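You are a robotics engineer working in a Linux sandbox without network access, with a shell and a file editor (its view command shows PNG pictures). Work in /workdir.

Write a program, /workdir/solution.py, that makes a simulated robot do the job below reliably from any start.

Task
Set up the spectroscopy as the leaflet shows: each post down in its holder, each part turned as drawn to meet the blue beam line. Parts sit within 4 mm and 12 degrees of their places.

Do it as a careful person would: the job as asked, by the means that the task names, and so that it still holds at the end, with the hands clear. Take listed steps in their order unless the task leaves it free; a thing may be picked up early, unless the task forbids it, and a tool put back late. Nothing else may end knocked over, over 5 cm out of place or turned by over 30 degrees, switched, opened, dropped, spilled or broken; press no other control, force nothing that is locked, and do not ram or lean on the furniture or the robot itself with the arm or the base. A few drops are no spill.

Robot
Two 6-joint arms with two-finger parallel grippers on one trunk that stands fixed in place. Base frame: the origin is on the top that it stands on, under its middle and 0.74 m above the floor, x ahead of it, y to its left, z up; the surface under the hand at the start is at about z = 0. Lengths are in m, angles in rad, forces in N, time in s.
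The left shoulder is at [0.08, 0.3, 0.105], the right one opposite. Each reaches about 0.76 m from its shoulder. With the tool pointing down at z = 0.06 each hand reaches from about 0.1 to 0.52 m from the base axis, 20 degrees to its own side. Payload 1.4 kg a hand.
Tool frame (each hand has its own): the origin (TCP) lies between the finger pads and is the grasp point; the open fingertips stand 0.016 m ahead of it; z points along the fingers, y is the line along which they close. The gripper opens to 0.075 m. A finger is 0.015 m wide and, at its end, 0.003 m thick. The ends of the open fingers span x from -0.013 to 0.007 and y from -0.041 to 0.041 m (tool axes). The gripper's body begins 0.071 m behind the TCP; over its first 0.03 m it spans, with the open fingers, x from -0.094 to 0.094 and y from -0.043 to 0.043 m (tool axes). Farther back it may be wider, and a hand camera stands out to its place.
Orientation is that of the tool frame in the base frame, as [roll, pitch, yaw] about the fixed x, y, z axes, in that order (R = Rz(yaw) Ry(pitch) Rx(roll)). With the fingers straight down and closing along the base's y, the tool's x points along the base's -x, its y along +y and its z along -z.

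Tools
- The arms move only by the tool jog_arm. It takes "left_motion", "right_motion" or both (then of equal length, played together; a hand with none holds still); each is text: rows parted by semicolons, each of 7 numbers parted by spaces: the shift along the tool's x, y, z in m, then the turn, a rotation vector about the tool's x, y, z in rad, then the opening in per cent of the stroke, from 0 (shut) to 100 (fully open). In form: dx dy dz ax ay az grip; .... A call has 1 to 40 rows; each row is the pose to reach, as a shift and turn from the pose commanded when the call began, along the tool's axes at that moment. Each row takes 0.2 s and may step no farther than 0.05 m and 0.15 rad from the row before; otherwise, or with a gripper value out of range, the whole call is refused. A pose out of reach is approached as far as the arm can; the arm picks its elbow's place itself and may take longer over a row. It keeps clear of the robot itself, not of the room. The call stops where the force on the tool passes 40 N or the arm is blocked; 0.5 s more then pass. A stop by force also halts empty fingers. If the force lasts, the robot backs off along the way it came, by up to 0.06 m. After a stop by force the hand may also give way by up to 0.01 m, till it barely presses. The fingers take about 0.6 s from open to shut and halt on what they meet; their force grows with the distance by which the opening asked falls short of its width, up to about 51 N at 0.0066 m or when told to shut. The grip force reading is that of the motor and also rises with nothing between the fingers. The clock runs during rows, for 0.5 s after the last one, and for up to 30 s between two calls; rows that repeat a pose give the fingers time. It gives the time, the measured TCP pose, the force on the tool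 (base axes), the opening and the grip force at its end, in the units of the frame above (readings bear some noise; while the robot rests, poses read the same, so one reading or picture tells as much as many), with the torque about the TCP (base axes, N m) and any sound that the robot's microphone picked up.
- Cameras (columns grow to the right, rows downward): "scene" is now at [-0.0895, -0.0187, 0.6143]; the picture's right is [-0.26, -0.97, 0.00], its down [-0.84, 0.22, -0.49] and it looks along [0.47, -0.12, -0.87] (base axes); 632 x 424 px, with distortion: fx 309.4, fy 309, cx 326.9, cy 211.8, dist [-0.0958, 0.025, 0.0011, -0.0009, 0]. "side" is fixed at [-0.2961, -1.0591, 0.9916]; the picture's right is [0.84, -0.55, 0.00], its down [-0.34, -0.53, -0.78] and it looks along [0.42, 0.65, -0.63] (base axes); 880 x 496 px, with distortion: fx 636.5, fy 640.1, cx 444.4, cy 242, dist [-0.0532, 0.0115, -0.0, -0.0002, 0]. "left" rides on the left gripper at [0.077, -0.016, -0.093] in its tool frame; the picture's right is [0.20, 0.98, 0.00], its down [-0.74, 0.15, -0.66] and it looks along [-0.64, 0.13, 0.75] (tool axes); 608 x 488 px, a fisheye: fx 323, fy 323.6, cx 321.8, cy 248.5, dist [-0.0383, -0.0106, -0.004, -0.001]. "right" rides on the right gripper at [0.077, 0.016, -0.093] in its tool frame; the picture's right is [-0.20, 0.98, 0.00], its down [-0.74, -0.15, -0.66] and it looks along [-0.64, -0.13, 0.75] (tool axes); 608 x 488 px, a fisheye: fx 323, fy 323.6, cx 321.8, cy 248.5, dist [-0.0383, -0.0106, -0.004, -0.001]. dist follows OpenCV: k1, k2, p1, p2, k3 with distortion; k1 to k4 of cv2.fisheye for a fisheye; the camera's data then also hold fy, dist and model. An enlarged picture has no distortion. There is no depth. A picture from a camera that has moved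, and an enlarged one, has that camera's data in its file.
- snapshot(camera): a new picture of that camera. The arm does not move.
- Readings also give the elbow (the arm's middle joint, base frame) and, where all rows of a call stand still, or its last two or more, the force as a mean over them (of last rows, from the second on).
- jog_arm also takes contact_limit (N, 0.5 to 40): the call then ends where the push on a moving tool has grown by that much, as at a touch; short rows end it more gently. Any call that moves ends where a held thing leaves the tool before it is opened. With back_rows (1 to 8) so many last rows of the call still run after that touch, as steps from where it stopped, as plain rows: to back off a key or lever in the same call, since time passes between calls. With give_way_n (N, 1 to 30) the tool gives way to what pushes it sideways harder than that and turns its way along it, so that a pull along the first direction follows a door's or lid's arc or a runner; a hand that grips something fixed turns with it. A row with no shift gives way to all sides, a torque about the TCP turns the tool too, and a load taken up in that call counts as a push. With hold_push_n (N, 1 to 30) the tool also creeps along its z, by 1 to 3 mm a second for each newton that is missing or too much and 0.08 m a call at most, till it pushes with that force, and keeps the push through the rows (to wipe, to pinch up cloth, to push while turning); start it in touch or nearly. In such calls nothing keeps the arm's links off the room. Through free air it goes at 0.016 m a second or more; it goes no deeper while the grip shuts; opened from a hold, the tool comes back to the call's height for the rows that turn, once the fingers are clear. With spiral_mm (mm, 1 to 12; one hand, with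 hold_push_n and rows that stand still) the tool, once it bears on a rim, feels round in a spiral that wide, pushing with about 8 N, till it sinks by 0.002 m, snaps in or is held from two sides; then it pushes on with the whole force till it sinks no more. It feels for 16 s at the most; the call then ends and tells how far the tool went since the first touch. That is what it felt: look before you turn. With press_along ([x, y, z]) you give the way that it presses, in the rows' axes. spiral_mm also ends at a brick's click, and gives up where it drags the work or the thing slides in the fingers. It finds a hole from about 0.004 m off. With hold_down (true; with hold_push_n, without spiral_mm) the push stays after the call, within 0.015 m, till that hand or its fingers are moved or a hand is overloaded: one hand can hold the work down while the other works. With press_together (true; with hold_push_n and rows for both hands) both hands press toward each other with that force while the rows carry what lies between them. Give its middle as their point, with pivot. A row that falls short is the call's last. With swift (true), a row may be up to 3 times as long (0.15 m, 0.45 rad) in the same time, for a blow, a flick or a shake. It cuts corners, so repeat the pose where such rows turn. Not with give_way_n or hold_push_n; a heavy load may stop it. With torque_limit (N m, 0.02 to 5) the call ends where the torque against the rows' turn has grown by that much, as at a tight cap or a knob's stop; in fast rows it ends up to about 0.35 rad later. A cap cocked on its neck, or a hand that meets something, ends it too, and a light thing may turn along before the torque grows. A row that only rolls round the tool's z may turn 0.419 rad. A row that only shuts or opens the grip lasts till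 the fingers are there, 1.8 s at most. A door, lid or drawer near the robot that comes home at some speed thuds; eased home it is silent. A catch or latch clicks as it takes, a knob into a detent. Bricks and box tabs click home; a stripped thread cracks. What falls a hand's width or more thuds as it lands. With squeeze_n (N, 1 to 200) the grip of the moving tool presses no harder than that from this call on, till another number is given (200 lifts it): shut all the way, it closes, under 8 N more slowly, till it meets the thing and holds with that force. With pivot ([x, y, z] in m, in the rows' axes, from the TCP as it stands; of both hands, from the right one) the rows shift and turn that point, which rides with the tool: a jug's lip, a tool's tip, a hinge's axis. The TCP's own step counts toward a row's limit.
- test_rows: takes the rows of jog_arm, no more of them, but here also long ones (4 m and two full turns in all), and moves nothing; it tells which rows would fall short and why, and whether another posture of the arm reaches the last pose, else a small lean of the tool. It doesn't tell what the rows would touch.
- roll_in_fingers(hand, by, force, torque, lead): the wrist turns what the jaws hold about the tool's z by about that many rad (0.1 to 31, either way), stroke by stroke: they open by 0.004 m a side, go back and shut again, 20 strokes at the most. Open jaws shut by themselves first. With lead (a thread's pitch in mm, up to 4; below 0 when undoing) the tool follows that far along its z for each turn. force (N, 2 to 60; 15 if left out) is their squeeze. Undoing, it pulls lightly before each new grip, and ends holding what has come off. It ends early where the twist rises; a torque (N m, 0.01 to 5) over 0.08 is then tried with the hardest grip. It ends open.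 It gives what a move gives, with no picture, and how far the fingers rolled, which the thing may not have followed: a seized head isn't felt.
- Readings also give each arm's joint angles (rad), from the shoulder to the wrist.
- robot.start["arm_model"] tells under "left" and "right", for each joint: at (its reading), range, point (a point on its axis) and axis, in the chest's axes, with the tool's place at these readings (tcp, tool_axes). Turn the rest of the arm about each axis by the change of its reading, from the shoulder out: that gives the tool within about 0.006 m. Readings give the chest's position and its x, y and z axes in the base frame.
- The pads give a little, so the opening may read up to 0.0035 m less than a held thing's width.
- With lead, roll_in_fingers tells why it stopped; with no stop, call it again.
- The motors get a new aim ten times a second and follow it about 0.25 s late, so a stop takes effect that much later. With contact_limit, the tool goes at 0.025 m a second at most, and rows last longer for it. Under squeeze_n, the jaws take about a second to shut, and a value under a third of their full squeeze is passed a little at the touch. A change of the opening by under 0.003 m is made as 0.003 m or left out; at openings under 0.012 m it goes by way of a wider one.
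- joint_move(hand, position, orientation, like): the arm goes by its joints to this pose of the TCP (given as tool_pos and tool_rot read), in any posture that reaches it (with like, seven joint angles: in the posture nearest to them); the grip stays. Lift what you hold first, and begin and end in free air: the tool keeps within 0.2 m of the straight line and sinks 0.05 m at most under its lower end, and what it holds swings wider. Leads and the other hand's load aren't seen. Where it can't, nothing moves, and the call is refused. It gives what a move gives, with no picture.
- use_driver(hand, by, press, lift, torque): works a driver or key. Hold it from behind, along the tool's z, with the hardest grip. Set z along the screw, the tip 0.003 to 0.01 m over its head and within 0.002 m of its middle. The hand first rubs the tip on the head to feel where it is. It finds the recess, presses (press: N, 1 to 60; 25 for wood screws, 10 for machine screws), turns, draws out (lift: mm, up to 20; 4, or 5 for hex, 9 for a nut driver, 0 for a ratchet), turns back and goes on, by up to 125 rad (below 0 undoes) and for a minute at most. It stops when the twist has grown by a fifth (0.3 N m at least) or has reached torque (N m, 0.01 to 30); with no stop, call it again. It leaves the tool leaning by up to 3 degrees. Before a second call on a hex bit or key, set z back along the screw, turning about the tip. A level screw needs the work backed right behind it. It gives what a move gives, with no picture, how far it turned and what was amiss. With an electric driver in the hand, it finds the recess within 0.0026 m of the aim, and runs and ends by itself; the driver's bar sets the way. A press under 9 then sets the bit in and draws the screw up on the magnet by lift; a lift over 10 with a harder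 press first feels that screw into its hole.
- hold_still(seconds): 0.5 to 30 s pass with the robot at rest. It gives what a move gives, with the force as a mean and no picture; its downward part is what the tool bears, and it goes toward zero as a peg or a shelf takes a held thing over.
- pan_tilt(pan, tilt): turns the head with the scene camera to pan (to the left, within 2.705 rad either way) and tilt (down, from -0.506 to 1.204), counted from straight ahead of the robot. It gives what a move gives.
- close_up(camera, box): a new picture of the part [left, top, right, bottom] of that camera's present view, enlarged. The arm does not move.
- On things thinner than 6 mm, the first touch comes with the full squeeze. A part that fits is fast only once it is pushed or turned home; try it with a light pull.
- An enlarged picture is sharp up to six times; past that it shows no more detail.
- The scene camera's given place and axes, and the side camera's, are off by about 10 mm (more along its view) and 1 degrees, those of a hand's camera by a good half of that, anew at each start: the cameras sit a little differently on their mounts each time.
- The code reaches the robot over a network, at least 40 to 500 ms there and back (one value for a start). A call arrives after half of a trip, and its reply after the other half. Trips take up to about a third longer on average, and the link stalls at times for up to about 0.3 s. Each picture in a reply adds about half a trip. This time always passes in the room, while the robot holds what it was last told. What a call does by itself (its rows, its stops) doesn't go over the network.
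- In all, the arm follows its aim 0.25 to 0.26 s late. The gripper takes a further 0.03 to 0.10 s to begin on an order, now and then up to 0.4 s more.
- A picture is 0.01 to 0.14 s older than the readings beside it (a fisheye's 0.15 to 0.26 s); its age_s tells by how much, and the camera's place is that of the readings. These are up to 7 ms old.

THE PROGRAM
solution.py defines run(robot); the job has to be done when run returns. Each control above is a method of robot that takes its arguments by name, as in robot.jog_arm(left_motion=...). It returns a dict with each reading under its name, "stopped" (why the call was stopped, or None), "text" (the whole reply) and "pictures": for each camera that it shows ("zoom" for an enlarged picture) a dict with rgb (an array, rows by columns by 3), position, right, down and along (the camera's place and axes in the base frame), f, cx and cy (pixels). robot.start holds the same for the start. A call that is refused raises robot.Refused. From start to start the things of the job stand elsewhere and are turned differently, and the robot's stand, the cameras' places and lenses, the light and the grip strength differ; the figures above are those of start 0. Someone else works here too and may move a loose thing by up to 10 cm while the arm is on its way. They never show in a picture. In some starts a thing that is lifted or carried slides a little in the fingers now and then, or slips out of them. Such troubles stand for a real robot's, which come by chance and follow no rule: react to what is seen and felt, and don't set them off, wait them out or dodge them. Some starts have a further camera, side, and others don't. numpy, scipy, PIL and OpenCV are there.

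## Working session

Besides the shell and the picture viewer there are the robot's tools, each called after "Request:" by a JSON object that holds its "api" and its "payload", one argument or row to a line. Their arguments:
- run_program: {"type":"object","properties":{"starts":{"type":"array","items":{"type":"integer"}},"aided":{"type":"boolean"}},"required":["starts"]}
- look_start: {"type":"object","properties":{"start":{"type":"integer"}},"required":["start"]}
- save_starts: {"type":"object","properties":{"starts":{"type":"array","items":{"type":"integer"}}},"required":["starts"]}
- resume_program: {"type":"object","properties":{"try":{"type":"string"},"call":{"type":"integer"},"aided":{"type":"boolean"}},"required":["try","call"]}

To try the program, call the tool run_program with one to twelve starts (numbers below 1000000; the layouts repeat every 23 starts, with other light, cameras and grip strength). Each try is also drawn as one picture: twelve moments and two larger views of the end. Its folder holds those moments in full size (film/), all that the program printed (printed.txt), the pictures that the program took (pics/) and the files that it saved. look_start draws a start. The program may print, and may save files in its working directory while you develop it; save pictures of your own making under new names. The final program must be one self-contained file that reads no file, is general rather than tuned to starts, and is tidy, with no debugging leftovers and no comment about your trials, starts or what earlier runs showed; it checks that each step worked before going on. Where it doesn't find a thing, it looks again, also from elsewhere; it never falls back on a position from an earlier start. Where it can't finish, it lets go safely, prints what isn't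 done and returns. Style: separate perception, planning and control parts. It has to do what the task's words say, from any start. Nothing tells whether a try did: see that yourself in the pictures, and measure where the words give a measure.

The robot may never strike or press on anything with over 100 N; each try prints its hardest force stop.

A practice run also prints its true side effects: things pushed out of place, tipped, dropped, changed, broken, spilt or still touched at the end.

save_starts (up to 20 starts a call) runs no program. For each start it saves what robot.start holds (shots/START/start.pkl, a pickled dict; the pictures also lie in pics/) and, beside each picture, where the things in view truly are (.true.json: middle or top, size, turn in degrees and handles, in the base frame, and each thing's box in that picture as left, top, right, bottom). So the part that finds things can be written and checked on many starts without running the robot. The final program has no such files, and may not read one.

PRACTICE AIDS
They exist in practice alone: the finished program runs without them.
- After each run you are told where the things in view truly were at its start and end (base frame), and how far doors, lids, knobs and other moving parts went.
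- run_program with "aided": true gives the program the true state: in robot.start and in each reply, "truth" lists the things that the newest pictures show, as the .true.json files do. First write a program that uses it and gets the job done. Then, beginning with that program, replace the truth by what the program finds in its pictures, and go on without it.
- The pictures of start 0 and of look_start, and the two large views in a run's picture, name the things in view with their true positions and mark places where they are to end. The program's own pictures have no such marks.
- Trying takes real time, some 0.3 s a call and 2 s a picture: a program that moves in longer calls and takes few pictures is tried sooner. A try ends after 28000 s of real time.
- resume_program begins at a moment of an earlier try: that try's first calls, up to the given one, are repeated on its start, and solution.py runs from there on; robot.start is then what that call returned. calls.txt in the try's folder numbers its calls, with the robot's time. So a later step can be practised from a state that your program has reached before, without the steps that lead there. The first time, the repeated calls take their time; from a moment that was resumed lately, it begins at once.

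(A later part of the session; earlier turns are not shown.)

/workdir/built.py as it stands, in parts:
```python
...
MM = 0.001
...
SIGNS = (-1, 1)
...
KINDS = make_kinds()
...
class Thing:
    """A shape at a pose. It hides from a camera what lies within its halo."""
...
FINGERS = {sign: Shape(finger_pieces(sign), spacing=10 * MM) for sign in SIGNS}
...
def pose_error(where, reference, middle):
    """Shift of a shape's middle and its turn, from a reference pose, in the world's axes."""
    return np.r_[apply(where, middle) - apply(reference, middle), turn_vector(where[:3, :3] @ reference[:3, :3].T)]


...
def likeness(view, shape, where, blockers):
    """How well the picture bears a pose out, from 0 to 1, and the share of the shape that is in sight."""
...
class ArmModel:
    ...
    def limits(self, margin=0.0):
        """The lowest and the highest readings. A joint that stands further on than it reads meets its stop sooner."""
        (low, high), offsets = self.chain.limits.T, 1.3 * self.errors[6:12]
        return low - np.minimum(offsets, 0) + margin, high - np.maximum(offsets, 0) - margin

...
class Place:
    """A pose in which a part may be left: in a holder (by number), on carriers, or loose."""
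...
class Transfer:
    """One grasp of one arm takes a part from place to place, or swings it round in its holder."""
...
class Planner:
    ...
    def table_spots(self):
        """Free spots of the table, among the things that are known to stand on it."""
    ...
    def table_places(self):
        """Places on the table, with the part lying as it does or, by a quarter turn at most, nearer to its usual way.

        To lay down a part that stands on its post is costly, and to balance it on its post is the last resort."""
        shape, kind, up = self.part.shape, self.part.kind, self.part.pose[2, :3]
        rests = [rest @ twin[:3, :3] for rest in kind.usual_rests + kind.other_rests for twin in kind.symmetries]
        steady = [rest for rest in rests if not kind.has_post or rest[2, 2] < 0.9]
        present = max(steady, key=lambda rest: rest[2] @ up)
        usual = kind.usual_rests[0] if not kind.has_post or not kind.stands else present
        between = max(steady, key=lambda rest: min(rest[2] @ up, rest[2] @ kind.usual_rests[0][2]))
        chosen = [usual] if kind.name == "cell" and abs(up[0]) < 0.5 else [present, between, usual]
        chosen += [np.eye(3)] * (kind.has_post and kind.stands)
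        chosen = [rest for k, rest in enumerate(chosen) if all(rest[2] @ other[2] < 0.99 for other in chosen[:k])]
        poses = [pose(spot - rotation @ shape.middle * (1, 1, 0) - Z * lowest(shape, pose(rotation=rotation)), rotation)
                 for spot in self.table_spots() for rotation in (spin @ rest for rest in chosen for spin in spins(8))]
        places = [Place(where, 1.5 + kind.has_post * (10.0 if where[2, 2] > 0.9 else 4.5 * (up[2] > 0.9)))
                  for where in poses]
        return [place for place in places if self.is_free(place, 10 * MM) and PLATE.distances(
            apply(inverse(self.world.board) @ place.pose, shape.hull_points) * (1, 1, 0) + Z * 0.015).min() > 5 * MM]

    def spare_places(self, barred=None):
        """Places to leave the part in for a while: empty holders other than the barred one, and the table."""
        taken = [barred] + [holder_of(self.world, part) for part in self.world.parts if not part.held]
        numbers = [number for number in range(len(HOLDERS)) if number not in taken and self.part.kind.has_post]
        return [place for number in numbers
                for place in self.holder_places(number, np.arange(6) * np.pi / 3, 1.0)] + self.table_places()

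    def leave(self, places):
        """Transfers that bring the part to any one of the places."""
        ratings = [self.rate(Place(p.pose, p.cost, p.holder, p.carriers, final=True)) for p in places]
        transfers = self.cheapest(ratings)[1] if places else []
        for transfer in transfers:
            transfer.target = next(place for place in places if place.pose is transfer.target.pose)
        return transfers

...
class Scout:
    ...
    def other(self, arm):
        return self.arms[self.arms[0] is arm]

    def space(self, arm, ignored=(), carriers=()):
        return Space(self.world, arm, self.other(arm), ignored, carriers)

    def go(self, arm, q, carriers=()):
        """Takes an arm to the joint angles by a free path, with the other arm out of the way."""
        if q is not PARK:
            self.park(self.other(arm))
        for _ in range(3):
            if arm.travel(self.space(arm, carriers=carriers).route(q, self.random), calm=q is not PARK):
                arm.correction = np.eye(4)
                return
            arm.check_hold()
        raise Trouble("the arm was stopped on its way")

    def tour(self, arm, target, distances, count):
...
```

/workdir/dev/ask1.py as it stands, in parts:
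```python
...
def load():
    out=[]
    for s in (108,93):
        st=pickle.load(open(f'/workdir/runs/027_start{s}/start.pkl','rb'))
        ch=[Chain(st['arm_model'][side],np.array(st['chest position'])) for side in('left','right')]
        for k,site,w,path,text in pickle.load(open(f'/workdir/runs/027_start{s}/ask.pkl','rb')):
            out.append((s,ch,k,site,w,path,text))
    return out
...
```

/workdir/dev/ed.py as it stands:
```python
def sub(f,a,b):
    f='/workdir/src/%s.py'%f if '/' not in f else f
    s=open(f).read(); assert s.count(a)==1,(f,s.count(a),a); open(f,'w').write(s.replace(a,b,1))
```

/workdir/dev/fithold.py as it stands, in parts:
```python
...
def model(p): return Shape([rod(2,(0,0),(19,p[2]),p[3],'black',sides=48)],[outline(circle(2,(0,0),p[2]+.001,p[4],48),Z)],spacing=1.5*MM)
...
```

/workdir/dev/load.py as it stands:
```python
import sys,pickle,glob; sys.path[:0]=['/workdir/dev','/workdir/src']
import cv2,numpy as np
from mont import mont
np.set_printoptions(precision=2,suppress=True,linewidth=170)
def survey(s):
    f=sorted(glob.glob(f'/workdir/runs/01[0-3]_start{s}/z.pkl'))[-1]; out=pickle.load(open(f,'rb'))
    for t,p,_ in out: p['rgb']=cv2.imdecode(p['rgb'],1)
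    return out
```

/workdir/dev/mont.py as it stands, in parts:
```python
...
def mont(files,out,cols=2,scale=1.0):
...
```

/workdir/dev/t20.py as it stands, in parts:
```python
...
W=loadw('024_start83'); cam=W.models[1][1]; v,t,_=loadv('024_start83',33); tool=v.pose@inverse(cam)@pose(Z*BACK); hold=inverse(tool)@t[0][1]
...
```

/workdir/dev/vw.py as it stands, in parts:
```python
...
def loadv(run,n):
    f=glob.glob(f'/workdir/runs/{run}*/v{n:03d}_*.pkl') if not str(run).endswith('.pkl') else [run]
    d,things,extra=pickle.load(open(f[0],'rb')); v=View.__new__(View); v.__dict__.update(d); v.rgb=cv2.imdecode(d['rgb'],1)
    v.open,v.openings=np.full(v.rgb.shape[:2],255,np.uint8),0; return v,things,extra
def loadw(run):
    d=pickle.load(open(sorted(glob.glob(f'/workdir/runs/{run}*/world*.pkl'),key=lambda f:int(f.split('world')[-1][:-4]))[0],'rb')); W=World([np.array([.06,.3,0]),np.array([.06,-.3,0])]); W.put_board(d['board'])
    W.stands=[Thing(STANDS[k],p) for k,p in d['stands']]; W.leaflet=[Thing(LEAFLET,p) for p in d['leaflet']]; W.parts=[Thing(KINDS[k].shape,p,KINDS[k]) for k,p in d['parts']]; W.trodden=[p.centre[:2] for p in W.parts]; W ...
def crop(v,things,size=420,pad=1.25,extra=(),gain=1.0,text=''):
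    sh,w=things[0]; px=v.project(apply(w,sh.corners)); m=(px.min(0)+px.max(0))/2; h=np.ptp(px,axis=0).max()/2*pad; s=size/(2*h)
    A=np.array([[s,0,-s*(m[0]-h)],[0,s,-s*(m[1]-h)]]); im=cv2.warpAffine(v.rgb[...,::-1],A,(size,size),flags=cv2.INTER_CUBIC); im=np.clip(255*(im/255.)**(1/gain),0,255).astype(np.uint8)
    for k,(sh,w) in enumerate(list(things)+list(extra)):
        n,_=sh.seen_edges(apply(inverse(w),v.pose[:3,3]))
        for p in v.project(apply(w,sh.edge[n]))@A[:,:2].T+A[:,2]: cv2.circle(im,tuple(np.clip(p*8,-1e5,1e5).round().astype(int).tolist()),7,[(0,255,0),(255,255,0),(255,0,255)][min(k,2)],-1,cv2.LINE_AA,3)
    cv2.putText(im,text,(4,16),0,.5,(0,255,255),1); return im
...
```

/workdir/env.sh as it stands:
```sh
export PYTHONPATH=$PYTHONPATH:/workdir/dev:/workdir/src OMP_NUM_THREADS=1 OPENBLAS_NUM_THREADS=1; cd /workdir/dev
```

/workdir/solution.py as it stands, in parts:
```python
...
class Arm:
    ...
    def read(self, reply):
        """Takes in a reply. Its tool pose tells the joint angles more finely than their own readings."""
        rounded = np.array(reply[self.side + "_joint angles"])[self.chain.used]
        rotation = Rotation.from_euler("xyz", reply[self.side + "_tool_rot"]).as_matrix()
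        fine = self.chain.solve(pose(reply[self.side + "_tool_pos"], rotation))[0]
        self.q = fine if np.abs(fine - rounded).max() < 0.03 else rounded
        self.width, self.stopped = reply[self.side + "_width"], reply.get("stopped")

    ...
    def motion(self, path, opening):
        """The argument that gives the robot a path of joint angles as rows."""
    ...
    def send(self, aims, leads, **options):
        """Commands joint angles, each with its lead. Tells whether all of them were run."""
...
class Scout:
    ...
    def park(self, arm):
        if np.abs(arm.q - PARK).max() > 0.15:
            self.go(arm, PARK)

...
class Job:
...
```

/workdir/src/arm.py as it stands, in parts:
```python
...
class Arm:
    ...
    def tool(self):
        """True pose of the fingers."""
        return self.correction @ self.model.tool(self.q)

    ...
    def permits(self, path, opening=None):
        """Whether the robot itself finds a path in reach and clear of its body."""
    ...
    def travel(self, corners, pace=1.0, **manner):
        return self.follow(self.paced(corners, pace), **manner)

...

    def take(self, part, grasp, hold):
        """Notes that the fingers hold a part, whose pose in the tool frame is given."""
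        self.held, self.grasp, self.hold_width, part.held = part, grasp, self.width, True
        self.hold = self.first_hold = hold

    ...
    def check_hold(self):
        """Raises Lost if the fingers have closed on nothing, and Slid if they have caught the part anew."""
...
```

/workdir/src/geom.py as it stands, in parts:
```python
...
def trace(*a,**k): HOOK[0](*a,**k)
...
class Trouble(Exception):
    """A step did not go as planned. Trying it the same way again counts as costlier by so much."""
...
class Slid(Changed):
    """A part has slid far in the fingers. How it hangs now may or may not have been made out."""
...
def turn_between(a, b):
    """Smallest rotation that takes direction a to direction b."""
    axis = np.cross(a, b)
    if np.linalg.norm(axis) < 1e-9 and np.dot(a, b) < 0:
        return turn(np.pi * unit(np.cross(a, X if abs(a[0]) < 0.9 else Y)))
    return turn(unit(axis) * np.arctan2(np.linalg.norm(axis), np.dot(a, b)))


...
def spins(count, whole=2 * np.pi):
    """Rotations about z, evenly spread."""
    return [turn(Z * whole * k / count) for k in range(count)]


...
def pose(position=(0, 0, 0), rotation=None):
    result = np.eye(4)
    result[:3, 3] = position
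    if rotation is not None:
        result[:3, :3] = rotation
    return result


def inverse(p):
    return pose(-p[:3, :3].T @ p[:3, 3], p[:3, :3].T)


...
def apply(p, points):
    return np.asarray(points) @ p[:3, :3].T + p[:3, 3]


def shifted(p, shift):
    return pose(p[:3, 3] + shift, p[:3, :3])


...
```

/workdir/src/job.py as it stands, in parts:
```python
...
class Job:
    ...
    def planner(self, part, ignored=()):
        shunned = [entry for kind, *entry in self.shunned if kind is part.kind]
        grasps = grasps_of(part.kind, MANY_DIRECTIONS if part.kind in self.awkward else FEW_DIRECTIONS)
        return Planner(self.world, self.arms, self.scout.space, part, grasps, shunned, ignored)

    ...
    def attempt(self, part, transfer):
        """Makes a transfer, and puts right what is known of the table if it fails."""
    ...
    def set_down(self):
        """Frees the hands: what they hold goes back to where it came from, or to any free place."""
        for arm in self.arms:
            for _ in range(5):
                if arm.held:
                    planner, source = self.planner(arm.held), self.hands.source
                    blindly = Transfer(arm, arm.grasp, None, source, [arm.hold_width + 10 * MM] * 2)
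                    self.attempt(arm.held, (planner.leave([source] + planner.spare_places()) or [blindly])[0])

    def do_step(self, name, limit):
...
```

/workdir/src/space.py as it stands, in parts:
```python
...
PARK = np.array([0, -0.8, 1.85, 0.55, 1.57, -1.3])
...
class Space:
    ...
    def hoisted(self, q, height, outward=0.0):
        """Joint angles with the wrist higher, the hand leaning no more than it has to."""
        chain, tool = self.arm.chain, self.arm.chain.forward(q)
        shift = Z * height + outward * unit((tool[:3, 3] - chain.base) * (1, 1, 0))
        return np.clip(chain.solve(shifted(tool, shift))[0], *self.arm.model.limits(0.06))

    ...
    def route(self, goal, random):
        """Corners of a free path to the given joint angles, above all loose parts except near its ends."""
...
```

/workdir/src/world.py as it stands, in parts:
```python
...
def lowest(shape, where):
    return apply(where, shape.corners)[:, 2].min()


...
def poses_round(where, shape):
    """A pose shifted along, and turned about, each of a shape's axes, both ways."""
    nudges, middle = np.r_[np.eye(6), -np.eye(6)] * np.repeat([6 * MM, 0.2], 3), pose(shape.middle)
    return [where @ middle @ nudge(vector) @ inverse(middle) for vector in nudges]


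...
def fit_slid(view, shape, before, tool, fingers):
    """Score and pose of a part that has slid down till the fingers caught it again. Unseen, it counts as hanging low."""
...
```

```bash
cd /workdir; . ./env.sh; python - <<'E'
import pickle,numpy as np
np.set_printoptions(precision=3,suppress=True,linewidth=200)
M=pickle.load(open('../runs/038_start185/moves.pkl','rb'))
for m in M[-16:]:
    side,start,lead,path,leads,q,held,F,w=m
    print(side,len(path),'start',start,'end',path[-1],'q',q,held,F,round(w*1e3,1))
d=pickle.load(open(sorted(__import__('glob').glob('../runs/038_start185/world*.pkl'))[0],'rb'))
print(d['models'][1][0])
s=pickle.load(open('../runs/038_start185/start.pkl','rb')); print(s['arm_model']['right']['range'])
E
```

```text
left 2 start [-0.016 -0.805  1.849  0.563  1.552 -1.306] end [-0.016 -0.805  1.849  0.563  1.552 -1.306] q [-0.012 -0.806  1.836  0.554  1.568 -1.301] False [-0.1 -0.4 -0.4] 27.6
left 2 start [-0.016 -0.805  1.849  0.563  1.552 -1.306] end [-0.016 -0.805  1.849  0.563  1.552 -1.306] q [-0.013 -0.806  1.836  0.554  1.566 -1.301] False [ 0.   0.4 -0.4] 49.6
left 2 start [-0.016 -0.805  1.849  0.563  1.552 -1.306] end [-0.016 -0.805  1.849  0.563  1.552 -1.306] q [-0.013 -0.806  1.836  0.554  1.566 -1.301] False [ 0.2 -0.9 -0.1] 27.6
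left 2 start [-0.016 -0.805  1.849  0.563  1.552 -1.306] end [-0.016 -0.805  1.849  0.563  1.552 -1.306] q [-0.013 -0.808  1.838  0.552  1.567 -1.301] False [0.5 0.5 1.5] 57.6
left 2 start [-0.016 -0.805  1.849  0.563  1.552 -1.306] end [-0.016 -0.805  1.849  0.563  1.552 -1.306] q [-0.014 -0.807  1.839  0.552  1.568 -1.301] False [ 1.  -0.3 -0.3] 49.6
left 2 start [-0.016 -0.805  1.849  0.563  1.552 -1.306] end [-0.016 -0.805  1.849  0.563  1.552 -1.306] q [-0.011 -0.807  1.839  0.552  1.572 -1.301] False [-0.4 -0.4  0.2] 57.6
left 2 start [-0.016 -0.805  1.849  0.563  1.552 -1.306] end [-0.016 -0.805  1.849  0.563  1.552 -1.306] q [-0.011 -0.807  1.839  0.552  1.572 -1.301] False [-0.2 -0.7 -0.9] 49.6
left 2 start [-0.016 -0.805  1.849  0.563  1.552 -1.306] end [-0.016 -0.805  1.849  0.563  1.552 -1.306] q [-0.011 -0.807  1.839  0.552  1.572 -1.301] False [ 0.2 -0.4  0.9] 57.6
left 2 start [-0.016 -0.805  1.849  0.563  1.552 -1.306] end [-0.016 -0.805  1.849  0.563  1.552 -1.306] q [-0.01  -0.807  1.839  0.553  1.574 -1.301] False [ 0.   0.8 -0.3] 49.6
left 2 start [-0.016 -0.805  1.849  0.563  1.552 -1.306] end [-0.016 -0.805  1.849  0.563  1.552 -1.306] q [-0.01  -0.807  1.839  0.553  1.574 -1.301] False [0.4 0.4 0. ] 57.6
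left 2 start [-0.016 -0.805  1.849  0.563  1.552 -1.306] end [-0.016 -0.805  1.849  0.563  1.552 -1.306] q [-0.01  -0.808  1.841  0.55   1.574 -1.301] False [-1.   0.7 -0.9] 49.6
left 2 start [-0.016 -0.805  1.849  0.563  1.552 -1.306] end [-0.016 -0.805  1.849  0.563  1.552 -1.306] q [-0.01  -0.808  1.84   0.55   1.574 -1.301] False [ 0.5 -0.1 -0.3] 28.6
left 2 start [-0.016 -0.805  1.849  0.563  1.552 -1.306] end [-0.016 -0.805  1.849  0.563  1.552 -1.306] q [-0.011 -0.808  1.84   0.551  1.573 -1.301] False [ 0.7  0.5 -0.1] 49.6
left 2 start [-0.016 -0.805  1.849  0.563  1.552 -1.306] end [-0.016 -0.805  1.849  0.563  1.552 -1.306] q [-0.004 -0.808  1.84   0.551  1.58  -1.301] False [0.6 1.5 0.6] 27.6
left 2 start [-0.016 -0.805  1.849  0.563  1.552 -1.306] end [-0.016 -0.805  1.849  0.563  1.552 -1.306] q [-0.008 -0.807  1.839  0.551  1.574 -1.301] False [-0.5  1.1  0.3] 49.6
left 2 start [-0.016 -0.805  1.849  0.563  1.552 -1.306] end [-0.016 -0.805  1.849  0.563  1.552 -1.306] q [-0.005 -0.807  1.838  0.552  1.576 -1.301] False [-0.3 -0.6 -0.5] 27.6
[-0.006  0.006 -0.005 -0.001 -0.025  0.004  0.039  0.019 -0.015 -0.04   0.076  0.041  0.    -0.    -0.     0.001 -0.002  0.002]
[[-2.58309, 3.01942], [-1.53589, 2.05949], [0.0, 0.0], [0.03491, 3.05433], [-1.53589, 1.53589], [0.03491, 3.10669], [-2.05949, 2.05949]]
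```

```bash
cd /workdir; . ./env.sh; python - <<'E'
import pickle,numpy as np
np.set_printoptions(precision=3,suppress=True,linewidth=220)
M=pickle.load(open('../runs/038_start185/moves.pkl','rb'))
R=[m for m in M if m[0]=='right']
for m in R[-14:]:
    side,start,lead,path,leads,q,held,F,w=m
    print(len(path),'start',start,'end',path[-1],'q',q,held,F,round(w*1e3,1))
print(R[-1][3])
E
ls ../runs/038_start185/film | head -20
```

```text
2 start [ 0.077  0.584  1.449  1.21   1.737 -1.489] end [ 0.077  0.584  1.449  1.21   1.737 -1.489] q [ 0.077  0.584  1.449  1.21   1.737 -1.489] True [ 1.  -0.2  0.1] 19.6
1 start [ 0.077  0.584  1.449  1.21   1.737 -1.489] end [ 0.077  0.584  1.449  1.21   1.737 -1.489] q [ 0.077  0.584  1.449  1.21   1.737 -1.489] True [ 0.8 -0.1 -0.2] 19.6
30 start [ 0.077  0.584  1.449  1.21   1.737 -1.489] end [-0.451  0.144  2.166  1.525  1.201  0.133] q [-0.447  0.132  2.165  1.512  1.198  0.131] True [ 2.6 -1.   0.4] 19.6
12 start [-0.451  0.144  2.166  1.525  1.201  0.133] end [-0.458  0.578  2.178  1.526  1.194  0.153] q [-0.457  0.485  2.179  1.534  1.187  0.153] True [ 0.2 -0.8 -0.3] 19.6
2 start [-0.457  0.485  2.179  1.534  1.187  0.153] end [-0.457  0.485  2.179  1.534  1.187  0.153] q [-0.458  0.485  2.179  1.533  1.186  0.153] True [-0.3 -0.4  0.1] 19.6
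1 start [-0.457  0.485  2.179  1.534  1.187  0.153] end [-0.457  0.485  2.179  1.534  1.187  0.153] q [-0.459  0.485  2.179  1.533  1.187  0.153] True [-0.4 -0.2 -0.3] 19.6
9 start [-0.457  0.485  2.179  1.534  1.187  0.153] end [-0.458  0.578  2.178  1.526  1.194  0.153] q [-0.467  0.562  2.162  1.566  1.186  0.144] True [ 1.9 -3.5  6.6] 19.6
12 start [-0.467  0.562  2.162  1.566  1.186  0.144] end [-0.459  0.653  2.18   1.452  1.194  0.149] q [-0.469  0.589  2.155  1.585  1.201  0.152] True [ 0.9 -3.2 12.6] 19.6
8 start [-0.459  0.653  2.18   1.452  1.194  0.149] end [-0.46   0.653  2.18   1.452  1.194  0.149] q [-0.47   0.587  2.154  1.588  1.203  0.161] True [ 2.2 -6.4 15.4] 19.5
9 start [-0.46   0.653  2.18   1.452  1.194  0.149] end [-0.46   0.685  2.18   1.42   1.195  0.149] q [-0.469  0.593  2.15   1.593  1.203  0.159] True [-2.1 -1.7 12.6] 19.6
1 start [-0.46   0.685  2.18   1.42   1.195  0.149] end [-0.469  0.593  2.15   1.593  1.203  0.159] q [-0.469  0.585  2.143  1.601  1.204  0.166] True [ 1.6 -0.9  2.9] 19.6
2 start [-0.469  0.585  2.143  1.601  1.204  0.166] end [-0.469  0.585  2.143  1.601  1.204  0.166] q [-0.468  0.583  2.148  1.6    1.203  0.166] False [ 0.4 -0.6  3.7] 29.6
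16 start [-0.469  0.585  2.143  1.601  1.204  0.166] end [-0.506  0.628  1.975  1.526  1.237  0.15 ] q [-0.483  0.581  2.159  1.624  1.218  0.169] False [ 2.   0.3 -0.2] 29.6
2 start [-0.483  0.581  2.159  1.624  1.218  0.169] end [-0.483  0.581  2.159  1.624  1.218  0.169] q [-0.483  0.578  2.165  1.612  1.218  0.169] False [ 1.5 -0.5  2. ] 33.5
[[-0.483  0.581  2.159  1.624  1.218  0.169]
 [-0.483  0.581  2.159  1.624  1.218  0.169]]
00_0s.png
01_108s.png
02_305s.png
03_736s.png
04_1115s.png
05_1683s.png
06_2540s.png
07_3123s.png
08_3835s.png
09_4709s.png
10_5783s.png
11_6914s.png
```

```bash
cd /workdir; . ./env.sh; python - <<'E'
from ed import sub
sub('plan','''        chosen = [rest for k, rest in enumerate(chosen) if all(rest[2] @ other[2] < 0.99 for other in chosen[:k])]
        poses = [pose(spot - rotation @ shape.middle * (1, 1, 0) - Z * lowest(shape, pose(rotation=rotation)), rotation)
                 for spot in self.table_spots() for rotation in (spin @ rest for rest in chosen for spin in spins(8))]
        places = [Place(where, 1.5 + kind.has_post * (10.0 if where[2, 2] > 0.9 else 4.5 * (up[2] > 0.9)))
                  for where in poses]
''','''        return self.laid_out([rest for k, rest in enumerate(chosen)
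                              if all(rest[2] @ other[2] < 0.99 for other in chosen[:k])])

    def places_as_held(self):
        """Places on the table for a part that hangs so askew that an upright hand has to let it go as it is."""
        arm = self.bearer
        behind_tips = 19 * MM - apply(arm.hold, self.part.shape.corners)[:, 2].max()
        return self.laid_out([turn_between(arm.tool[:3, 2], -Z) @ (arm.tool @ arm.hold)[:3, :3]], max(behind_tips, 0))

    def laid_out(self, rests, height=0.0):
        """Free places on the table for each of these ways to lie, turned every way."""
        shape, kind, standing = self.part.shape, self.part.kind, self.part.pose[2, 2] > 0.9
        poses = [pose(spot - rotation @ shape.middle * (1, 1, 0) + Z * (height - lowest(shape, pose(rotation=rotation))),
                      rotation)
                 for spot in self.table_spots() for rotation in (spin @ rest for rest in rests for spin in spins(8))]
        places = [Place(where, 1.5 + kind.has_post * (10.0 if where[2, 2] > 0.9 else 4.5 * standing)) for where in poses]
''')
sub('plan','''        shape, kind, up = self.part.shape, self.part.kind, self.part.pose[2, :3]
''','''        kind, up = self.part.kind, self.part.pose[2, :3]
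''')
sub('job','''                    planner, source = self.planner(arm.held), self.hands.source
                    blindly = Transfer(arm, arm.grasp, None, source, [arm.hold_width + 10 * MM] * 2)
                    self.attempt(arm.held, (planner.leave([source] + planner.spare_places()) or [blindly])[0])
''','''                    planner = self.planner(arm.held)
                    transfers = planner.leave([self.hands.source] + planner.spare_places())
                    for transfer in (transfers or planner.leave(planner.places_as_held()))[:1]:
                        self.attempt(arm.held, transfer)
''')
sub('scout','''            if arm.travel(self.space(arm, carriers=carriers).route(q, self.random), calm=q is not PARK):
                arm.correction = np.eye(4)
                return
            arm.check_hold()
        raise Trouble("the arm was stopped on its way")
''','''            space = self.space(arm, carriers=carriers)
            try:
                if arm.travel(space.route(q, self.random), calm=q is not PARK):
                    arm.correction = np.eye(4)
                    return
            except Barred:
                if not arm.work_free(space.hoisted(arm.aim, 0.04)):
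                    raise
            arm.check_hold()
        raise Trouble("the arm was stopped on its way")
''')
sub('arm','''    def take(self, part, grasp, hold):
''','''    def work_free(self, way_out):
        """Takes the way out if the arm is so near a joint's stop or the robot that no path leads on. Tells if it was."""
        beyond = np.any(self.aim != np.clip(self.aim, *self.chain.limits.T))
        if cornered := beyond or not self.permits(np.linspace(self.aim, way_out, 8)):
            self.travel([way_out], 0.3)
        return cornered

    def take(self, part, grasp, hold):
''')
E
cat > t21.py <<'E'
"""fit_slid on pictures of parts that have NOT slid (saved in-hand views): how often does it go astray?"""
from vw import *
import time,sys
def fingers(tool,w): return [Thing(FINGERS[s],tool@pose(Y*s*w/2),halo=1.2*MM) for s in SIGNS]
out=[]
for run in sys.argv[1:]:
    seen={}
    for f in sorted(glob.glob(f'/workdir/runs/{run}/v*_held.pkl')):
        v,t,e=loadv(f,0); k,w=t[0]; tool,width,hold=e
        if seen.get(k,0)>=1: continue
        seen[k]=seen.get(k,0)+1; sh=KINDS[k].shape; fg=fingers(tool,width); t0=time.time()
        s,g=fit_slid(v,sh,w,tool,fg); err=pose_error(inverse(tool)@g,inverse(tool)@w,sh.middle)*np.repeat([1e3,57.3],3)
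        print(run,f[-13:-9],'%-11s'%k,'before %.2f fit %.2f'%(likeness(v,sh,w,fg)[0],s),err.round(0),'%.0fs'%(time.time()-t0),'ASTRAY'*int(np.linalg.norm(err[:3])>5 or np.linalg.norm(err[3:])>12),flush=True)
E
timeout 550 python t21.py 038_start185 038_start184 038_start173 038_start180 038_start83 038_start175
```

```text
038_start185 v003 mirror      before 0.56 fit 0.55 [-0.  0.  0. -0.  0. -0.] 1s 
038_start185 v012 cradle      before 0.41 fit 0.41 [ 0. -0. -0.  0. -0. -0.] 1s 
038_start185 v024 cube table  before 0.57 fit 0.57 [ 0. -0. -0.  0.  0.  0.] 1s 
038_start185 v041 detector    before 0.48 fit 0.48 [ 0.  0. -0. -0.  0.  0.] 1s 
038_start185 v047 cube        before 0.60 fit 0.60 [-1. -0.  1. -1.  1.  0.] 1s 
038_start184 v003 mirror      before 0.42 fit 0.42 [-0. -0.  0.  0. -0. -0.] 1s 
038_start184 v009 cradle      before 0.43 fit 0.44 [-0.  1.  0. -1. -0. -0.] 1s 
038_start184 v015 cube table  before 0.47 fit 0.48 [ 0.  0. -0. -0.  0. -0.] 1s 
038_start184 v059 detector    before 0.64 fit 0.65 [ 0.  0. -0. -0. -0. -0.] 1s 
038_start184 v069 cube        before 0.55 fit 0.58 [-0. -0.  0. -2.  2. -1.] 1s 
038_start184 v087 cell        before 0.44 fit 0.50 [14. -1. 15.  3. 43.  3.] 1s ASTRAY
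038_start184 v101 iris        before 0.56 fit 0.56 [-0.  0.  0. -0. -0.  0.] 1s 
038_start184 v106 waveplate   before 0.48 fit 0.49 [ 0.  0. -0. -0. -0. -1.] 1s 
038_start184 v114 collimator  before 0.62 fit 0.63 [-0.  0.  0. -0. -0. -0.] 1s 
038_start184 v132 jacket      before 0.68 fit 0.67 [-0. -0.  0.  0. -0.  0.] 1s 
038_start173 v006 mirror      before 0.47 fit 0.47 [-0.  0. -0. -0. -0. -0.] 1s 
038_start173 v015 cradle      before 0.42 fit 0.43 [ 0. -0. -0.  0.  0. -0.] 1s 
038_start173 v022 cube table  before 0.49 fit 0.56 [ 5. -0.  4.  6. 19.  5.] 1s ASTRAY
038_start173 v043 detector    before 0.58 fit 0.59 [ 0.  0. -0.  0. -0. -0.] 1s 
038_start173 v052 cube        before 0.61 fit 0.71 [-4. -0. 17.  2. 30.  1.] 1s ASTRAY
038_start173 v062 cell        before 0.48 fit 0.56 [12.  1. 14. -1. 39. -4.] 1s ASTRAY
038_start173 v087 iris        before 0.64 fit 0.63 [-0. -0.  0.  0.  0.  0.] 1s 
038_start173 v093 waveplate   before 0.57 fit 0.57 [ 0. -0. -0.  0. -0.  0.] 1s 
038_start173 v099 collimator  before 0.55 fit 0.55 [-0.  0.  0. -0.  0. -0.] 1s 
038_start173 v105 jacket      before 0.76 fit 0.76 [-0. -0.  0.  0.  0.  0.] 1s 
038_start180 v003 mirror      before 0.40 fit 0.40 [ 0. -0. -0.  0. -0.  0.] 2s 
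038_start180 v009 cradle      before 0.35 fit 0.36 [-0.  0.  0. -0. -0. -0.] 1s 
038_start180 v015 cube table  before 0.46 fit 0.49 [-12.  -1.   5.   1. -18.   1.] 1s ASTRAY
038_start180 v033 detector    before 0.55 fit 0.55 [ 0.  0. -0. -0.  0. -0.] 1s 
038_start180 v039 cube        before 0.58 fit 0.63 [ 0.  0. -0. -1.  2. -1.] 1s 
038_start180 v051 cell        before 0.60 fit 0.60 [-0.  0.  0.  0. -0. -0.] 1s 
038_start180 v077 iris        before 0.66 fit 0.69 [-2. -0.  4. -0.  1. -1.] 1s 
038_start180 v083 waveplate   before 0.56 fit 0.65 [ -5.   4.  -1.  -3. -11.  -5.] 1s ASTRAY
038_start180 v089 collimator  before 0.52 fit 0.52 [-0.  0.  0.  0.  0. -0.] 1s 
038_start180 v097 jacket      before 0.73 fit 0.83 [ 3.  1.  8. -1. 29. -2.] 1s ASTRAY
038_start83 v004 mirror      before 0.56 fit 0.57 [ 0. -0. -0.  0. -0.  0.] 2s 
038_start83 v016 cradle      before 0.36 fit 0.37 [-0. -0.  0.  0. -0.  0.] 1s 
038_start83 v022 cube table  before 0.45 fit 0.46 [ 0.  0. -0. -0. -0. -0.] 1s 
038_start83 v043 detector    before 0.51 fit 0.53 [ 0.  0.  0. -0.  0.  0.] 1s 
038_start83 v049 cube        before 0.60 fit 0.61 [ 0. -0. -0.  0.  1.  0.] 1s 
038_start83 v111 cell        before 0.52 fit 0.57 [ 0. -0. -0.  9.  0. -0.] 1s 
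038_start83 v131 iris        before 0.62 fit 0.63 [ 0.  0. -0. -0. -0. -0.] 1s 
038_start83 v137 waveplate   before 0.68 fit 0.69 [-0.  0.  1.  0.  0.  0.] 1s 
038_start83 v143 collimator  before 0.77 fit 0.77 [ 0. -0. -0.  0. -0.  0.] 1s 
038_start83 v155 jacket      before 0.74 fit 0.75 [-0.  0.  0. -0. -0. -0.] 1s 
038_start175 v003 mirror      before 0.50 fit 0.50 [-0. -0.  0.  0. -0.  0.] 1s 
038_start175 v018 cradle      before 0.39 fit 0.40 [-0. -0.  0.  1. -0.  0.] 1s 
038_start175 v024 cube table  before 0.50 fit 0.50 [ 0. -0. -0.  0. -0. -0.] 1s 
038_start175 v064 detector    before 0.53 fit 0.53 [-0. -0.  0. -0.  0. -0.] 1s 
038_start175 v070 cube        before 0.51 fit 0.55 [ 2.  0. 10.  1. 37.  0.] 1s ASTRAY
038_start175 v078 cell        before 0.54 fit 0.56 [ 0. -1. -0. -4.  0.  1.] 1s 
038_start175 v088 iris        before 0.63 fit 0.63 [-0. -0.  0.  0. -0.  0.] 1s 
038_start175 v094 waveplate   before 0.71 fit 0.71 [-0.  0.  0.  0.  0.  0.] 1s 
038_start175 v100 collimator  before 0.79 fit 0.79 [-0.  0.  0. -0.  0. -0.] 1s 
038_start175 v112 jacket      before 0.73 fit 0.73 [-0.  0.  0.  0.  0. -0.] 1s 
```

```bash
cd /workdir; . ./env.sh; python t20.py; python - <<'E'
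from ed import sub
sub('world','''    """Score and pose of a part that has slid down till the fingers caught it again. Unseen, it counts as hanging low."""
    closing, starts, best = tool[:3, 1], [], (0.15, shifted(before, -25 * MM * Z))
''','''    """Merit and pose of a part that may have slid down till the fingers caught it again.

    The farther a pose is from the one before, the better it has to be seen. Unseen, the part counts as hanging low."""
    closing, starts, best = tool[:3, 1], [before], (0.1, shifted(before, -25 * MM * Z))
''')
sub('world','''            best = max(best, (likeness(view, shape, where, fingers)[0], where), key=lambda fit: fit[0])
        starts = poses_round(best[1], shape)
''','''            way = pose_error(where, before, shape.middle)
            doubt = 2 * np.linalg.norm(way[:3]) + 10 * max(way[2], 0) + 0.2 * np.linalg.norm(way[3:])
            best = max(best, (likeness(view, shape, where, fingers)[0] - doubt, where), key=lambda fit: fit[0])
        starts = poses_round(best[1], shape)
''')
E
python t20.py; grep -n "def pose_error" -A8 ../src/geom.py
```

```text
83 339 0.52 [11.39 15.26 19.64  2.    1.85  4.52] 1.8s
83 343 0.54 [11.39 15.23 19.49  2.22  1.86  4.6 ] 1.8s
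83 347 0.52 [11.28 14.98 19.31  2.35  1.31  5.02] 1.8s
83 351 0.52 [11.16 15.02 19.62  2.31  1.5   4.95] 1.8s
[62, 66, 69, 74, 78, 81]
[ 8.41  4.92 -1.07]
0.44045841107411504
180 100 0.36 [  7.38 -15.14  25.31  -0.23   0.63   0.49]
180 134 0.48 [  8.09 -14.87  25.13  -0.5    1.33   0.1 ]
180 143 0.43 [  7.8  -14.87  25.13  -0.44   0.92  -0.11]
180 167 0.41 [  3.41 -15.06  26.84   0.11  -5.23   0.4 ]
83 339 0.44 [11.39 15.26 19.64  2.    1.85  4.52] 2.0s
83 343 0.47 [11.39 15.23 19.49  2.22  1.86  4.6 ] 1.9s
83 347 0.45 [11.28 14.98 19.31  2.35  1.31  5.02] 1.9s
83 351 0.44 [11.16 15.02 19.62  2.31  1.5   4.95] 1.9s
[62, 66, 69, 74, 78, 81]
[ 8.41  4.92 -1.07]
0.44045841107411504
180 100 0.30 [  7.38 -15.14  25.31  -0.23   0.63   0.49]
180 134 0.42 [  8.08 -14.87  25.13  -0.49   1.31   0.09]
180 143 0.37 [  7.8  -14.87  25.13  -0.44   0.92  -0.11]
180 167 0.33 [  3.41 -15.06  26.84   0.11  -5.23   0.4 ]
```

```bash
cd /workdir; . ./env.sh; grep -n "def pose_error" -A6 ../src/*.py; timeout 550 python t21.py 038_start185 038_start184 038_start173 038_start180 038_start83 038_start175 035_start169 035_start170 035_start171 035_start172 035_start176 035_start177 > /tmp/t21.txt; grep -c . /tmp/t21.txt; grep ASTRAY /tmp/t21.txt; awk '{for(i=1;i<=NF;i++) if($i=="fit") print $(i+1)}' /tmp/t21.txt | sort -n | head -5; python - <<'E'
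from vw import *
def fingers(tool,w): return [Thing(FINGERS[s],tool@pose(Y*s*w/2),halo=1.2*MM) for s in SIGNS]
v,t,e=loadv('038_start185',47); tool47,width,hold=e; h0=inverse(tool47)@t[0][1]
for n in (48,49):
    v,t,e=loadv('038_start185',n); tool,width,_=e; sh=KINDS['cube'].shape
    s,g=fit_slid(v,sh,tool@h0,tool,fingers(tool,width)); print(n,s,pose_error(inverse(tool)@g,h0,sh.middle)*np.repeat([1e3,57.3],3))
E
```

```text
../src/fit.py:79:def pose_error(where, reference, middle):
../src/fit.py-80-    """Shift of a shape's middle and its turn, from a reference pose, in the world's axes."""
../src/fit.py-81-    return np.r_[apply(where, middle) - apply(reference, middle), turn_vector(where[:3, :3] @ reference[:3, :3].T)]
../src/fit.py-82-
../src/fit.py-83-
../src/fit.py-84-def belief(reference, shifts, turns, axes=np.eye(3)):
../src/fit.py-85-    """A pose that is expected, with its information matrix from the spreads along and about the axes."""
115
035_start172 v043 cube        before 0.44 fit 0.48 [ 3.  0.  4. -2. 23. -2.] 1s ASTRAY
035_start177 v077 cell        before 0.42 fit 0.42 [  7.   2.   3.   4.  16. -10.] 1s ASTRAY
0.34
0.36
0.36
0.37
0.39
48 0.5388630073059545 [-1.08 -0.5   1.62  0.59  1.49  0.88]
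49 0.5151647606281204 [-7.9   0.69  3.65  0.33 61.46  0.11]
```

```bash
cd /workdir; . ./env.sh; python - <<'E'
from vw import *
def fingers(tool,w): return [Thing(FINGERS[s],tool@pose(Y*s*w/2),halo=1.2*MM) for s in SIGNS]
v,t,e=loadv('038_start185',47); tool47,width,hold=e; h0=inverse(tool47)@t[0][1]; ims=[]
for n in (48,49):
    v,t,e=loadv('038_start185',n); tool,width,_=e; sh=KINDS['cube'].shape; fg=fingers(tool,width)
    s,g=fit_slid(v,sh,tool@h0,tool,fg); print(n,s,likeness(v,sh,g,fg),likeness(v,sh,tool@h0,fg),pose_error(g,tool@h0,sh.middle))
    ims+=[crop(v,[(sh,g)],pad=2,text=str(n)),crop(v,[(sh,tool@h0)],pad=2,text='before')]
mont(ims,'/workdir/pics/a.png',2)
E
```

```text
48 0.5388630073059545 (np.float64(0.549278625430242), np.float64(0.6853481319811653)) (np.float64(0.536326634254869), np.float64(0.6898785291514082)) [-0.    0.   -0.    0.01  0.03  0.  ]
49 0.5151647606281204 (np.float64(0.7471538643800716), np.float64(0.538630933300054)) (np.float64(0.5247732335499874), np.float64(0.6898785291514006)) [ 0.    0.   -0.01  0.75  0.77 -0.04]
```

View /workdir/pics/a.png

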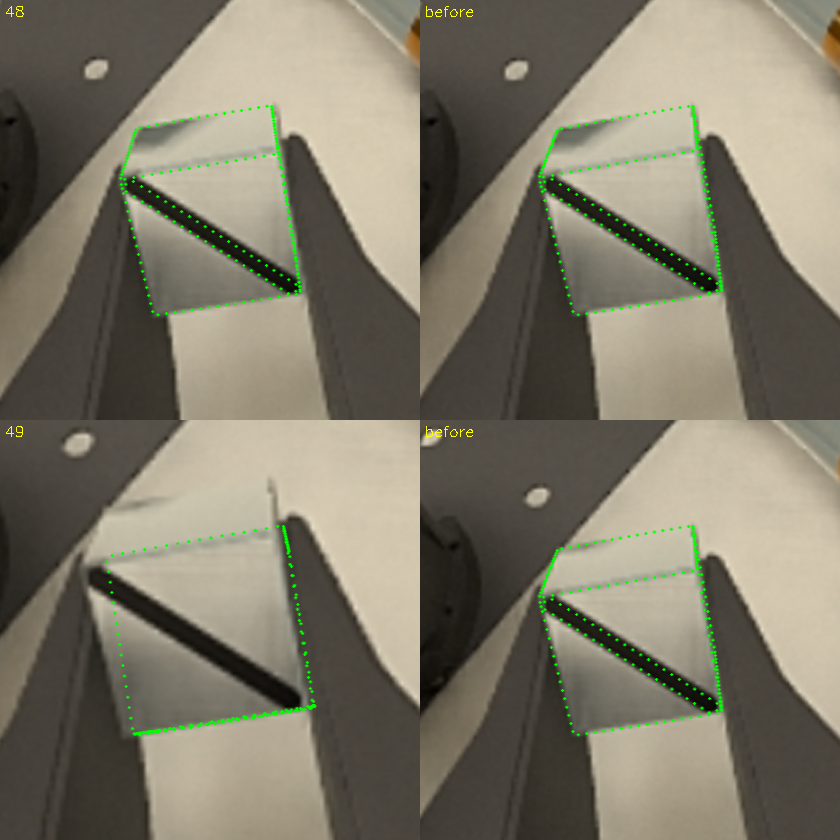

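```bash
cd /workdir; . ./env.sh; python - <<'E'
from ed import sub
sub('world','0.2 * np.linalg.norm(way[3:])','0.3 * np.linalg.norm(way[3:])')
sub('arm','raise Slid(part, score > 0.3)','raise Slid(part, merit > 0.25)')
sub('arm','            score, part.pose = fit_slid(','            merit, part.pose = fit_slid(')
sub('arm',"trace('slid', score,","trace('slid', merit,")
E
python t20.py
cat > resume185.py <<'E'
import os; os.environ['OMP_NUM_THREADS']=os.environ['OPENBLAS_NUM_THREADS']='1'
import sys; sys.path[:0]=['/workdir/dev','/workdir/src']
import tracer, job, pickle
from vw import *
def run(robot):
    st=pickle.load(open('/workdir/runs/038_start185/start.pkl','rb')); now=dict(robot.start)
    r=robot.hold_still(seconds=0.5)
    pics={c:robot.snapshot(camera=c)['pictures'][c] for c in('left','right')}
    start={**st,**{k:v for k,v in r.items() if k!='pictures'},'pictures':pics}
    class R:
        def __getattr__(s,n): return start if n=='start' else getattr(robot,n)
    J=job.Job(R()); W=loadw('038_start185'); s=J.scout
    for k in('plate','holders','stands','leaflet','parts','trodden'): setattr(s.world,k,getattr(W,k))
    for a,(e,c) in zip(s.arms,W.models): a.model.errors,a.model.camera,a.model.calibrated=e,c,True; a.opening=a.width
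    a=s.arms[1]; print(a.q)
    try: s.park(a)
    except Exception as e: print('ERR',e)
    print(a.q)
E
cp resume185.py ../solution.py
```

```text
83 339 0.44 [11.39 15.26 19.64  2.    1.85  4.52] 2.1s
83 343 0.46 [11.39 15.23 19.49  2.22  1.86  4.6 ] 2.1s
83 347 0.44 [11.28 14.98 19.31  2.35  1.31  5.02] 2.1s
83 351 0.43 [11.16 15.02 19.62  2.31  1.5   4.95] 2.2s
[62, 66, 69, 74, 78, 81]
[ 8.41  4.92 -1.07]
0.44045841107411504
180 100 0.30 [  7.38 -15.14  25.31  -0.23   0.63   0.49]
180 134 0.42 [  8.08 -14.87  25.13  -0.49   1.31   0.09]
180 143 0.37 [  7.8  -14.87  25.13  -0.44   0.92  -0.11]
180 167 0.32 [  3.41 -15.06  26.84   0.11  -5.23   0.4 ]
```

Request:
{"api": "resume_program", "payload": {
  "try": "038_start185",
  "call": 447
}}

```text
start 185: the program ran to its end; ended at 956 s after 133 calls; force stops 0; side effects: none; picture: runs/039_start185/film.png
truly, at the start (base frame, m): spectroscopy breadboard middle [0.303, 0.034, 0.028], turned 177.0 degrees; cell cradle middle [0.158, 0.448, 0.036], turned -17.0 degrees; red mirror middle [0.35, 0.203, 0.022], turned 142.0 degrees; cube table middle [0.536, 0.419, 0.035], turned 62.0 degrees; red mirror middle [0.449, -0.363, 0.022], turned -18.0 degrees; green detector middle [0.252, -0.123, 0.053], turned -144.0 degrees; blue collimator middle [0.208, 0.35, 0.046], turned 20.0 degrees; gold waveplate middle [0.558, 0.323, 0.048], turned -81.0 degrees; black iris middle [0.28, -0.295, 0.051], turned 28.0 degrees; red mirror middle [0.562, -0.204, 0.022], turned 152.0 degrees; polarising cube middle [0.156, -0.284, 0.01], turned 45.0 degrees; vapour cell middle [0.128, -0.198, 0.013], turned 163.0 degrees; heater jacket middle [0.347, -0.377, 0.016], turned -122.0 degrees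; optics stand middle [0.375, 0.335, 0.013], turned -90.0 degrees; optics stand middle [0.423, -0.203, 0.013], turned -89.0 degrees; cell rest middle [0.29, -0.225, 0.007], turned -90.0 degrees
truly, at the end (base frame, m): spectroscopy breadboard middle [0.303, 0.034, 0.028], turned 177.0 degrees; cell cradle middle [0.341, -0.04, 0.061], turned -3.0 degrees; red mirror middle [0.173, -0.051, 0.074], turned 131.0 degrees; cube table middle [0.257, -0.035, 0.061], turned 86.0 degrees; red mirror middle [0.432, -0.045, 0.074], turned -92.0 degrees; green detector middle [0.261, 0.034, 0.078], turned -3.0 degrees; blue collimator middle [0.208, 0.35, 0.046], turned 20.0 degrees; gold waveplate middle [0.558, 0.323, 0.048], turned -81.0 degrees; black iris middle [0.28, -0.295, 0.051], turned 28.0 degrees; red mirror middle [0.562, -0.204, 0.022], turned 152.0 degrees; polarising cube middle [0.116, -0.306, 0.01], turned -158.0 degrees; vapour cell middle [0.128, -0.198, 0.013], turned 163.0 degrees; heater jacket middle [0.347, -0.377, 0.016], turned -122.0 degrees; cell rest middle [0.29, -0.225, 0.007], turned -90.0 degrees; optics stand middle [0.423, -0.203, 0.013], turned -89.0 degrees; optics stand middle [0.375, 0.335, 0.013], turned -90.0 degrees
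[-0.48  0.58  2.16  1.62  1.22  0.17]
ERR the arm was stopped on its way
[-0.48  0.58  2.17  1.61  1.22  0.17]
```

```bash
cd /workdir; cp built_034.py solution.py; grep -v refused runs/039_start185/log.txt | cut -c1-600; ls runs/039_start185 runs/039_start185/pics runs/039_start185/film
```

```text
[ 548    0]    route 176 lack 12.1
[ 549  912]    mv r 18 d 31.9 err [-18.39   9.66  23.24] [ 7.63 14.59  0.02] F [1.7 0.9 0.9] w 29.6  !! None | ['right hand out of reach, approached as far as the arm can: row 1 (row 1: joint 4 at its end (1 is at the shoulder); short by 0.003 m and 0.035 rad)', 'stops so far: 2'] 
[ 571  912]    route 176 lack 10.8
[ 572  936]    mv r 18 d 30.6 err [-18.46   9.74  22.35] [ 7.54 14.38  0.01] F [0.9 0.8 1.1] w 29.6  !! None | ['right hand out of reach, approached as far as the arm can: row 1 (row 1: joint 4 at its end (1 is at the shoulder); short by 0.003 m and 0.035 rad)', 'stops so far: 2'] 
[ 589  936]    route 176 lack 10.0
[ 589  955]    mv r 17 d 29.7 err [-17.84   9.42  21.64] [ 7.44 14.22  0.01] F [ 1.3 -0.2  1.2] w 29.6  !! None | ['right hand out of reach, approached as far as the arm can: row 2 (row 2: joint 4 at its end (1 is at the shoulder); short by 0.007 m and 0.07 rad)', 'stops so far: 2'] 
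runs/039_start185:
calls.txt
film
film.png
log.txt
pics
printed.txt
solution.py

runs/039_start185/film:
00_0s.png
01_32s.png
02_71s.png
03_114s.png
04_178s.png
05_229s.png
06_322s.png
07_406s.png
08_566s.png
09_775s.png
10_862s.png
11_956s.png

runs/039_start185/pics:
498_right.json
498_right.png
500_left.json
500_left.png
501_right.json
501_right.png
```

```bash
cd /workdir; . ./env.sh; grep -B1 -A1 jog_arm ../runs/039_start185/calls.txt | tail -12; python - <<'E'
s=open('resume185.py').read()
s=s[:s.index("    try: s.park(a)")]+'''    np.set_printoptions(precision=3,suppress=True,linewidth=200)
    inside=np.clip(a.aim,*a.model.limits(0.02)); print('inside',inside)
    rows=a.motion(inside[None],a.opening); print(robot.test_rows(**rows)['text'][:400])
    print(a.send(inside[None],np.zeros((1,6))),a.q)
    print(a.send(a.aim[None],np.zeros((1,6))),a.q)
    try: s.park(a)
    except Exception as e: print('ERR',e)
    print(a.q)
'''
open('../solution.py','w').write(s)
E
```

```text
447 885.6 s snapshot
--
494 910.3 s test_rows
495 911.6 s jog_arm
496 912.1 s test_rows
--
542 934.6 s test_rows
543 935.8 s jog_arm
544 936.2 s test_rows
--
579 954.0 s test_rows
580 955.4 s jog_arm
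```

Request:
{"api": "resume_program", "payload": {
  "try": "038_start185",
  "call": 447
}}

```text
start 185: the program ran to its end; ended at 958 s after 136 calls; force stops 0; side effects: none; picture: runs/040_start185/film.png
truly, at the start (base frame, m): spectroscopy breadboard middle [0.303, 0.034, 0.028], turned 177.0 degrees; cell cradle middle [0.158, 0.448, 0.036], turned -17.0 degrees; red mirror middle [0.35, 0.203, 0.022], turned 142.0 degrees; cube table middle [0.536, 0.419, 0.035], turned 62.0 degrees; red mirror middle [0.449, -0.363, 0.022], turned -18.0 degrees; green detector middle [0.252, -0.123, 0.053], turned -144.0 degrees; blue collimator middle [0.208, 0.35, 0.046], turned 20.0 degrees; gold waveplate middle [0.558, 0.323, 0.048], turned -81.0 degrees; black iris middle [0.28, -0.295, 0.051], turned 28.0 degrees; red mirror middle [0.562, -0.204, 0.022], turned 152.0 degrees; polarising cube middle [0.156, -0.284, 0.01], turned 45.0 degrees; vapour cell middle [0.128, -0.198, 0.013], turned 163.0 degrees; heater jacket middle [0.347, -0.377, 0.016], turned -122.0 degrees; optics stand middle [0.375, 0.335, 0.013], turned -90.0 degrees; optics stand middle [0.423, -0.203, 0.013], turned -89.0 degrees; cell rest middle [0.29, -0.225, 0.007], turned -90.0 degrees
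truly, at the end (base frame, m): spectroscopy breadboard middle [0.303, 0.034, 0.028], turned 177.0 degrees; cell cradle middle [0.341, -0.04, 0.061], turned -3.0 degrees; red mirror middle [0.173, -0.051, 0.074], turned 131.0 degrees; cube table middle [0.257, -0.035, 0.061], turned 86.0 degrees; red mirror middle [0.432, -0.045, 0.074], turned -92.0 degrees; green detector middle [0.261, 0.034, 0.078], turned -3.0 degrees; blue collimator middle [0.208, 0.35, 0.046], turned 20.0 degrees; gold waveplate middle [0.558, 0.323, 0.048], turned -81.0 degrees; black iris middle [0.28, -0.295, 0.051], turned 28.0 degrees; red mirror middle [0.562, -0.204, 0.022], turned 152.0 degrees; polarising cube middle [0.116, -0.306, 0.01], turned -158.0 degrees; vapour cell middle [0.128, -0.198, 0.013], turned 163.0 degrees; heater jacket middle [0.347, -0.377, 0.016], turned -122.0 degrees; cell rest middle [0.29, -0.225, 0.007], turned -90.0 degrees; optics stand middle [0.423, -0.203, 0.013], turned -89.0 degrees; optics stand middle [0.375, 0.335, 0.013], turned -90.0 degrees
[-0.48  0.58  2.16  1.62  1.22  0.17]
inside [-0.484  0.581  2.16   1.516  1.218  0.169]
right hand would fall short: row 1 (row 1: joint 4 at its end (1 is at the shoulder); short by 0.024 m and 0.105 rad; another posture of the arm reaches the last pose)
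False [-0.484  0.581  2.16   1.621  1.218  0.168]
True [-0.484  0.581  2.161  1.621  1.218  0.168]
ERR the arm was stopped on its way
[-0.484  0.575  2.167  1.609  1.218  0.17 ]
```

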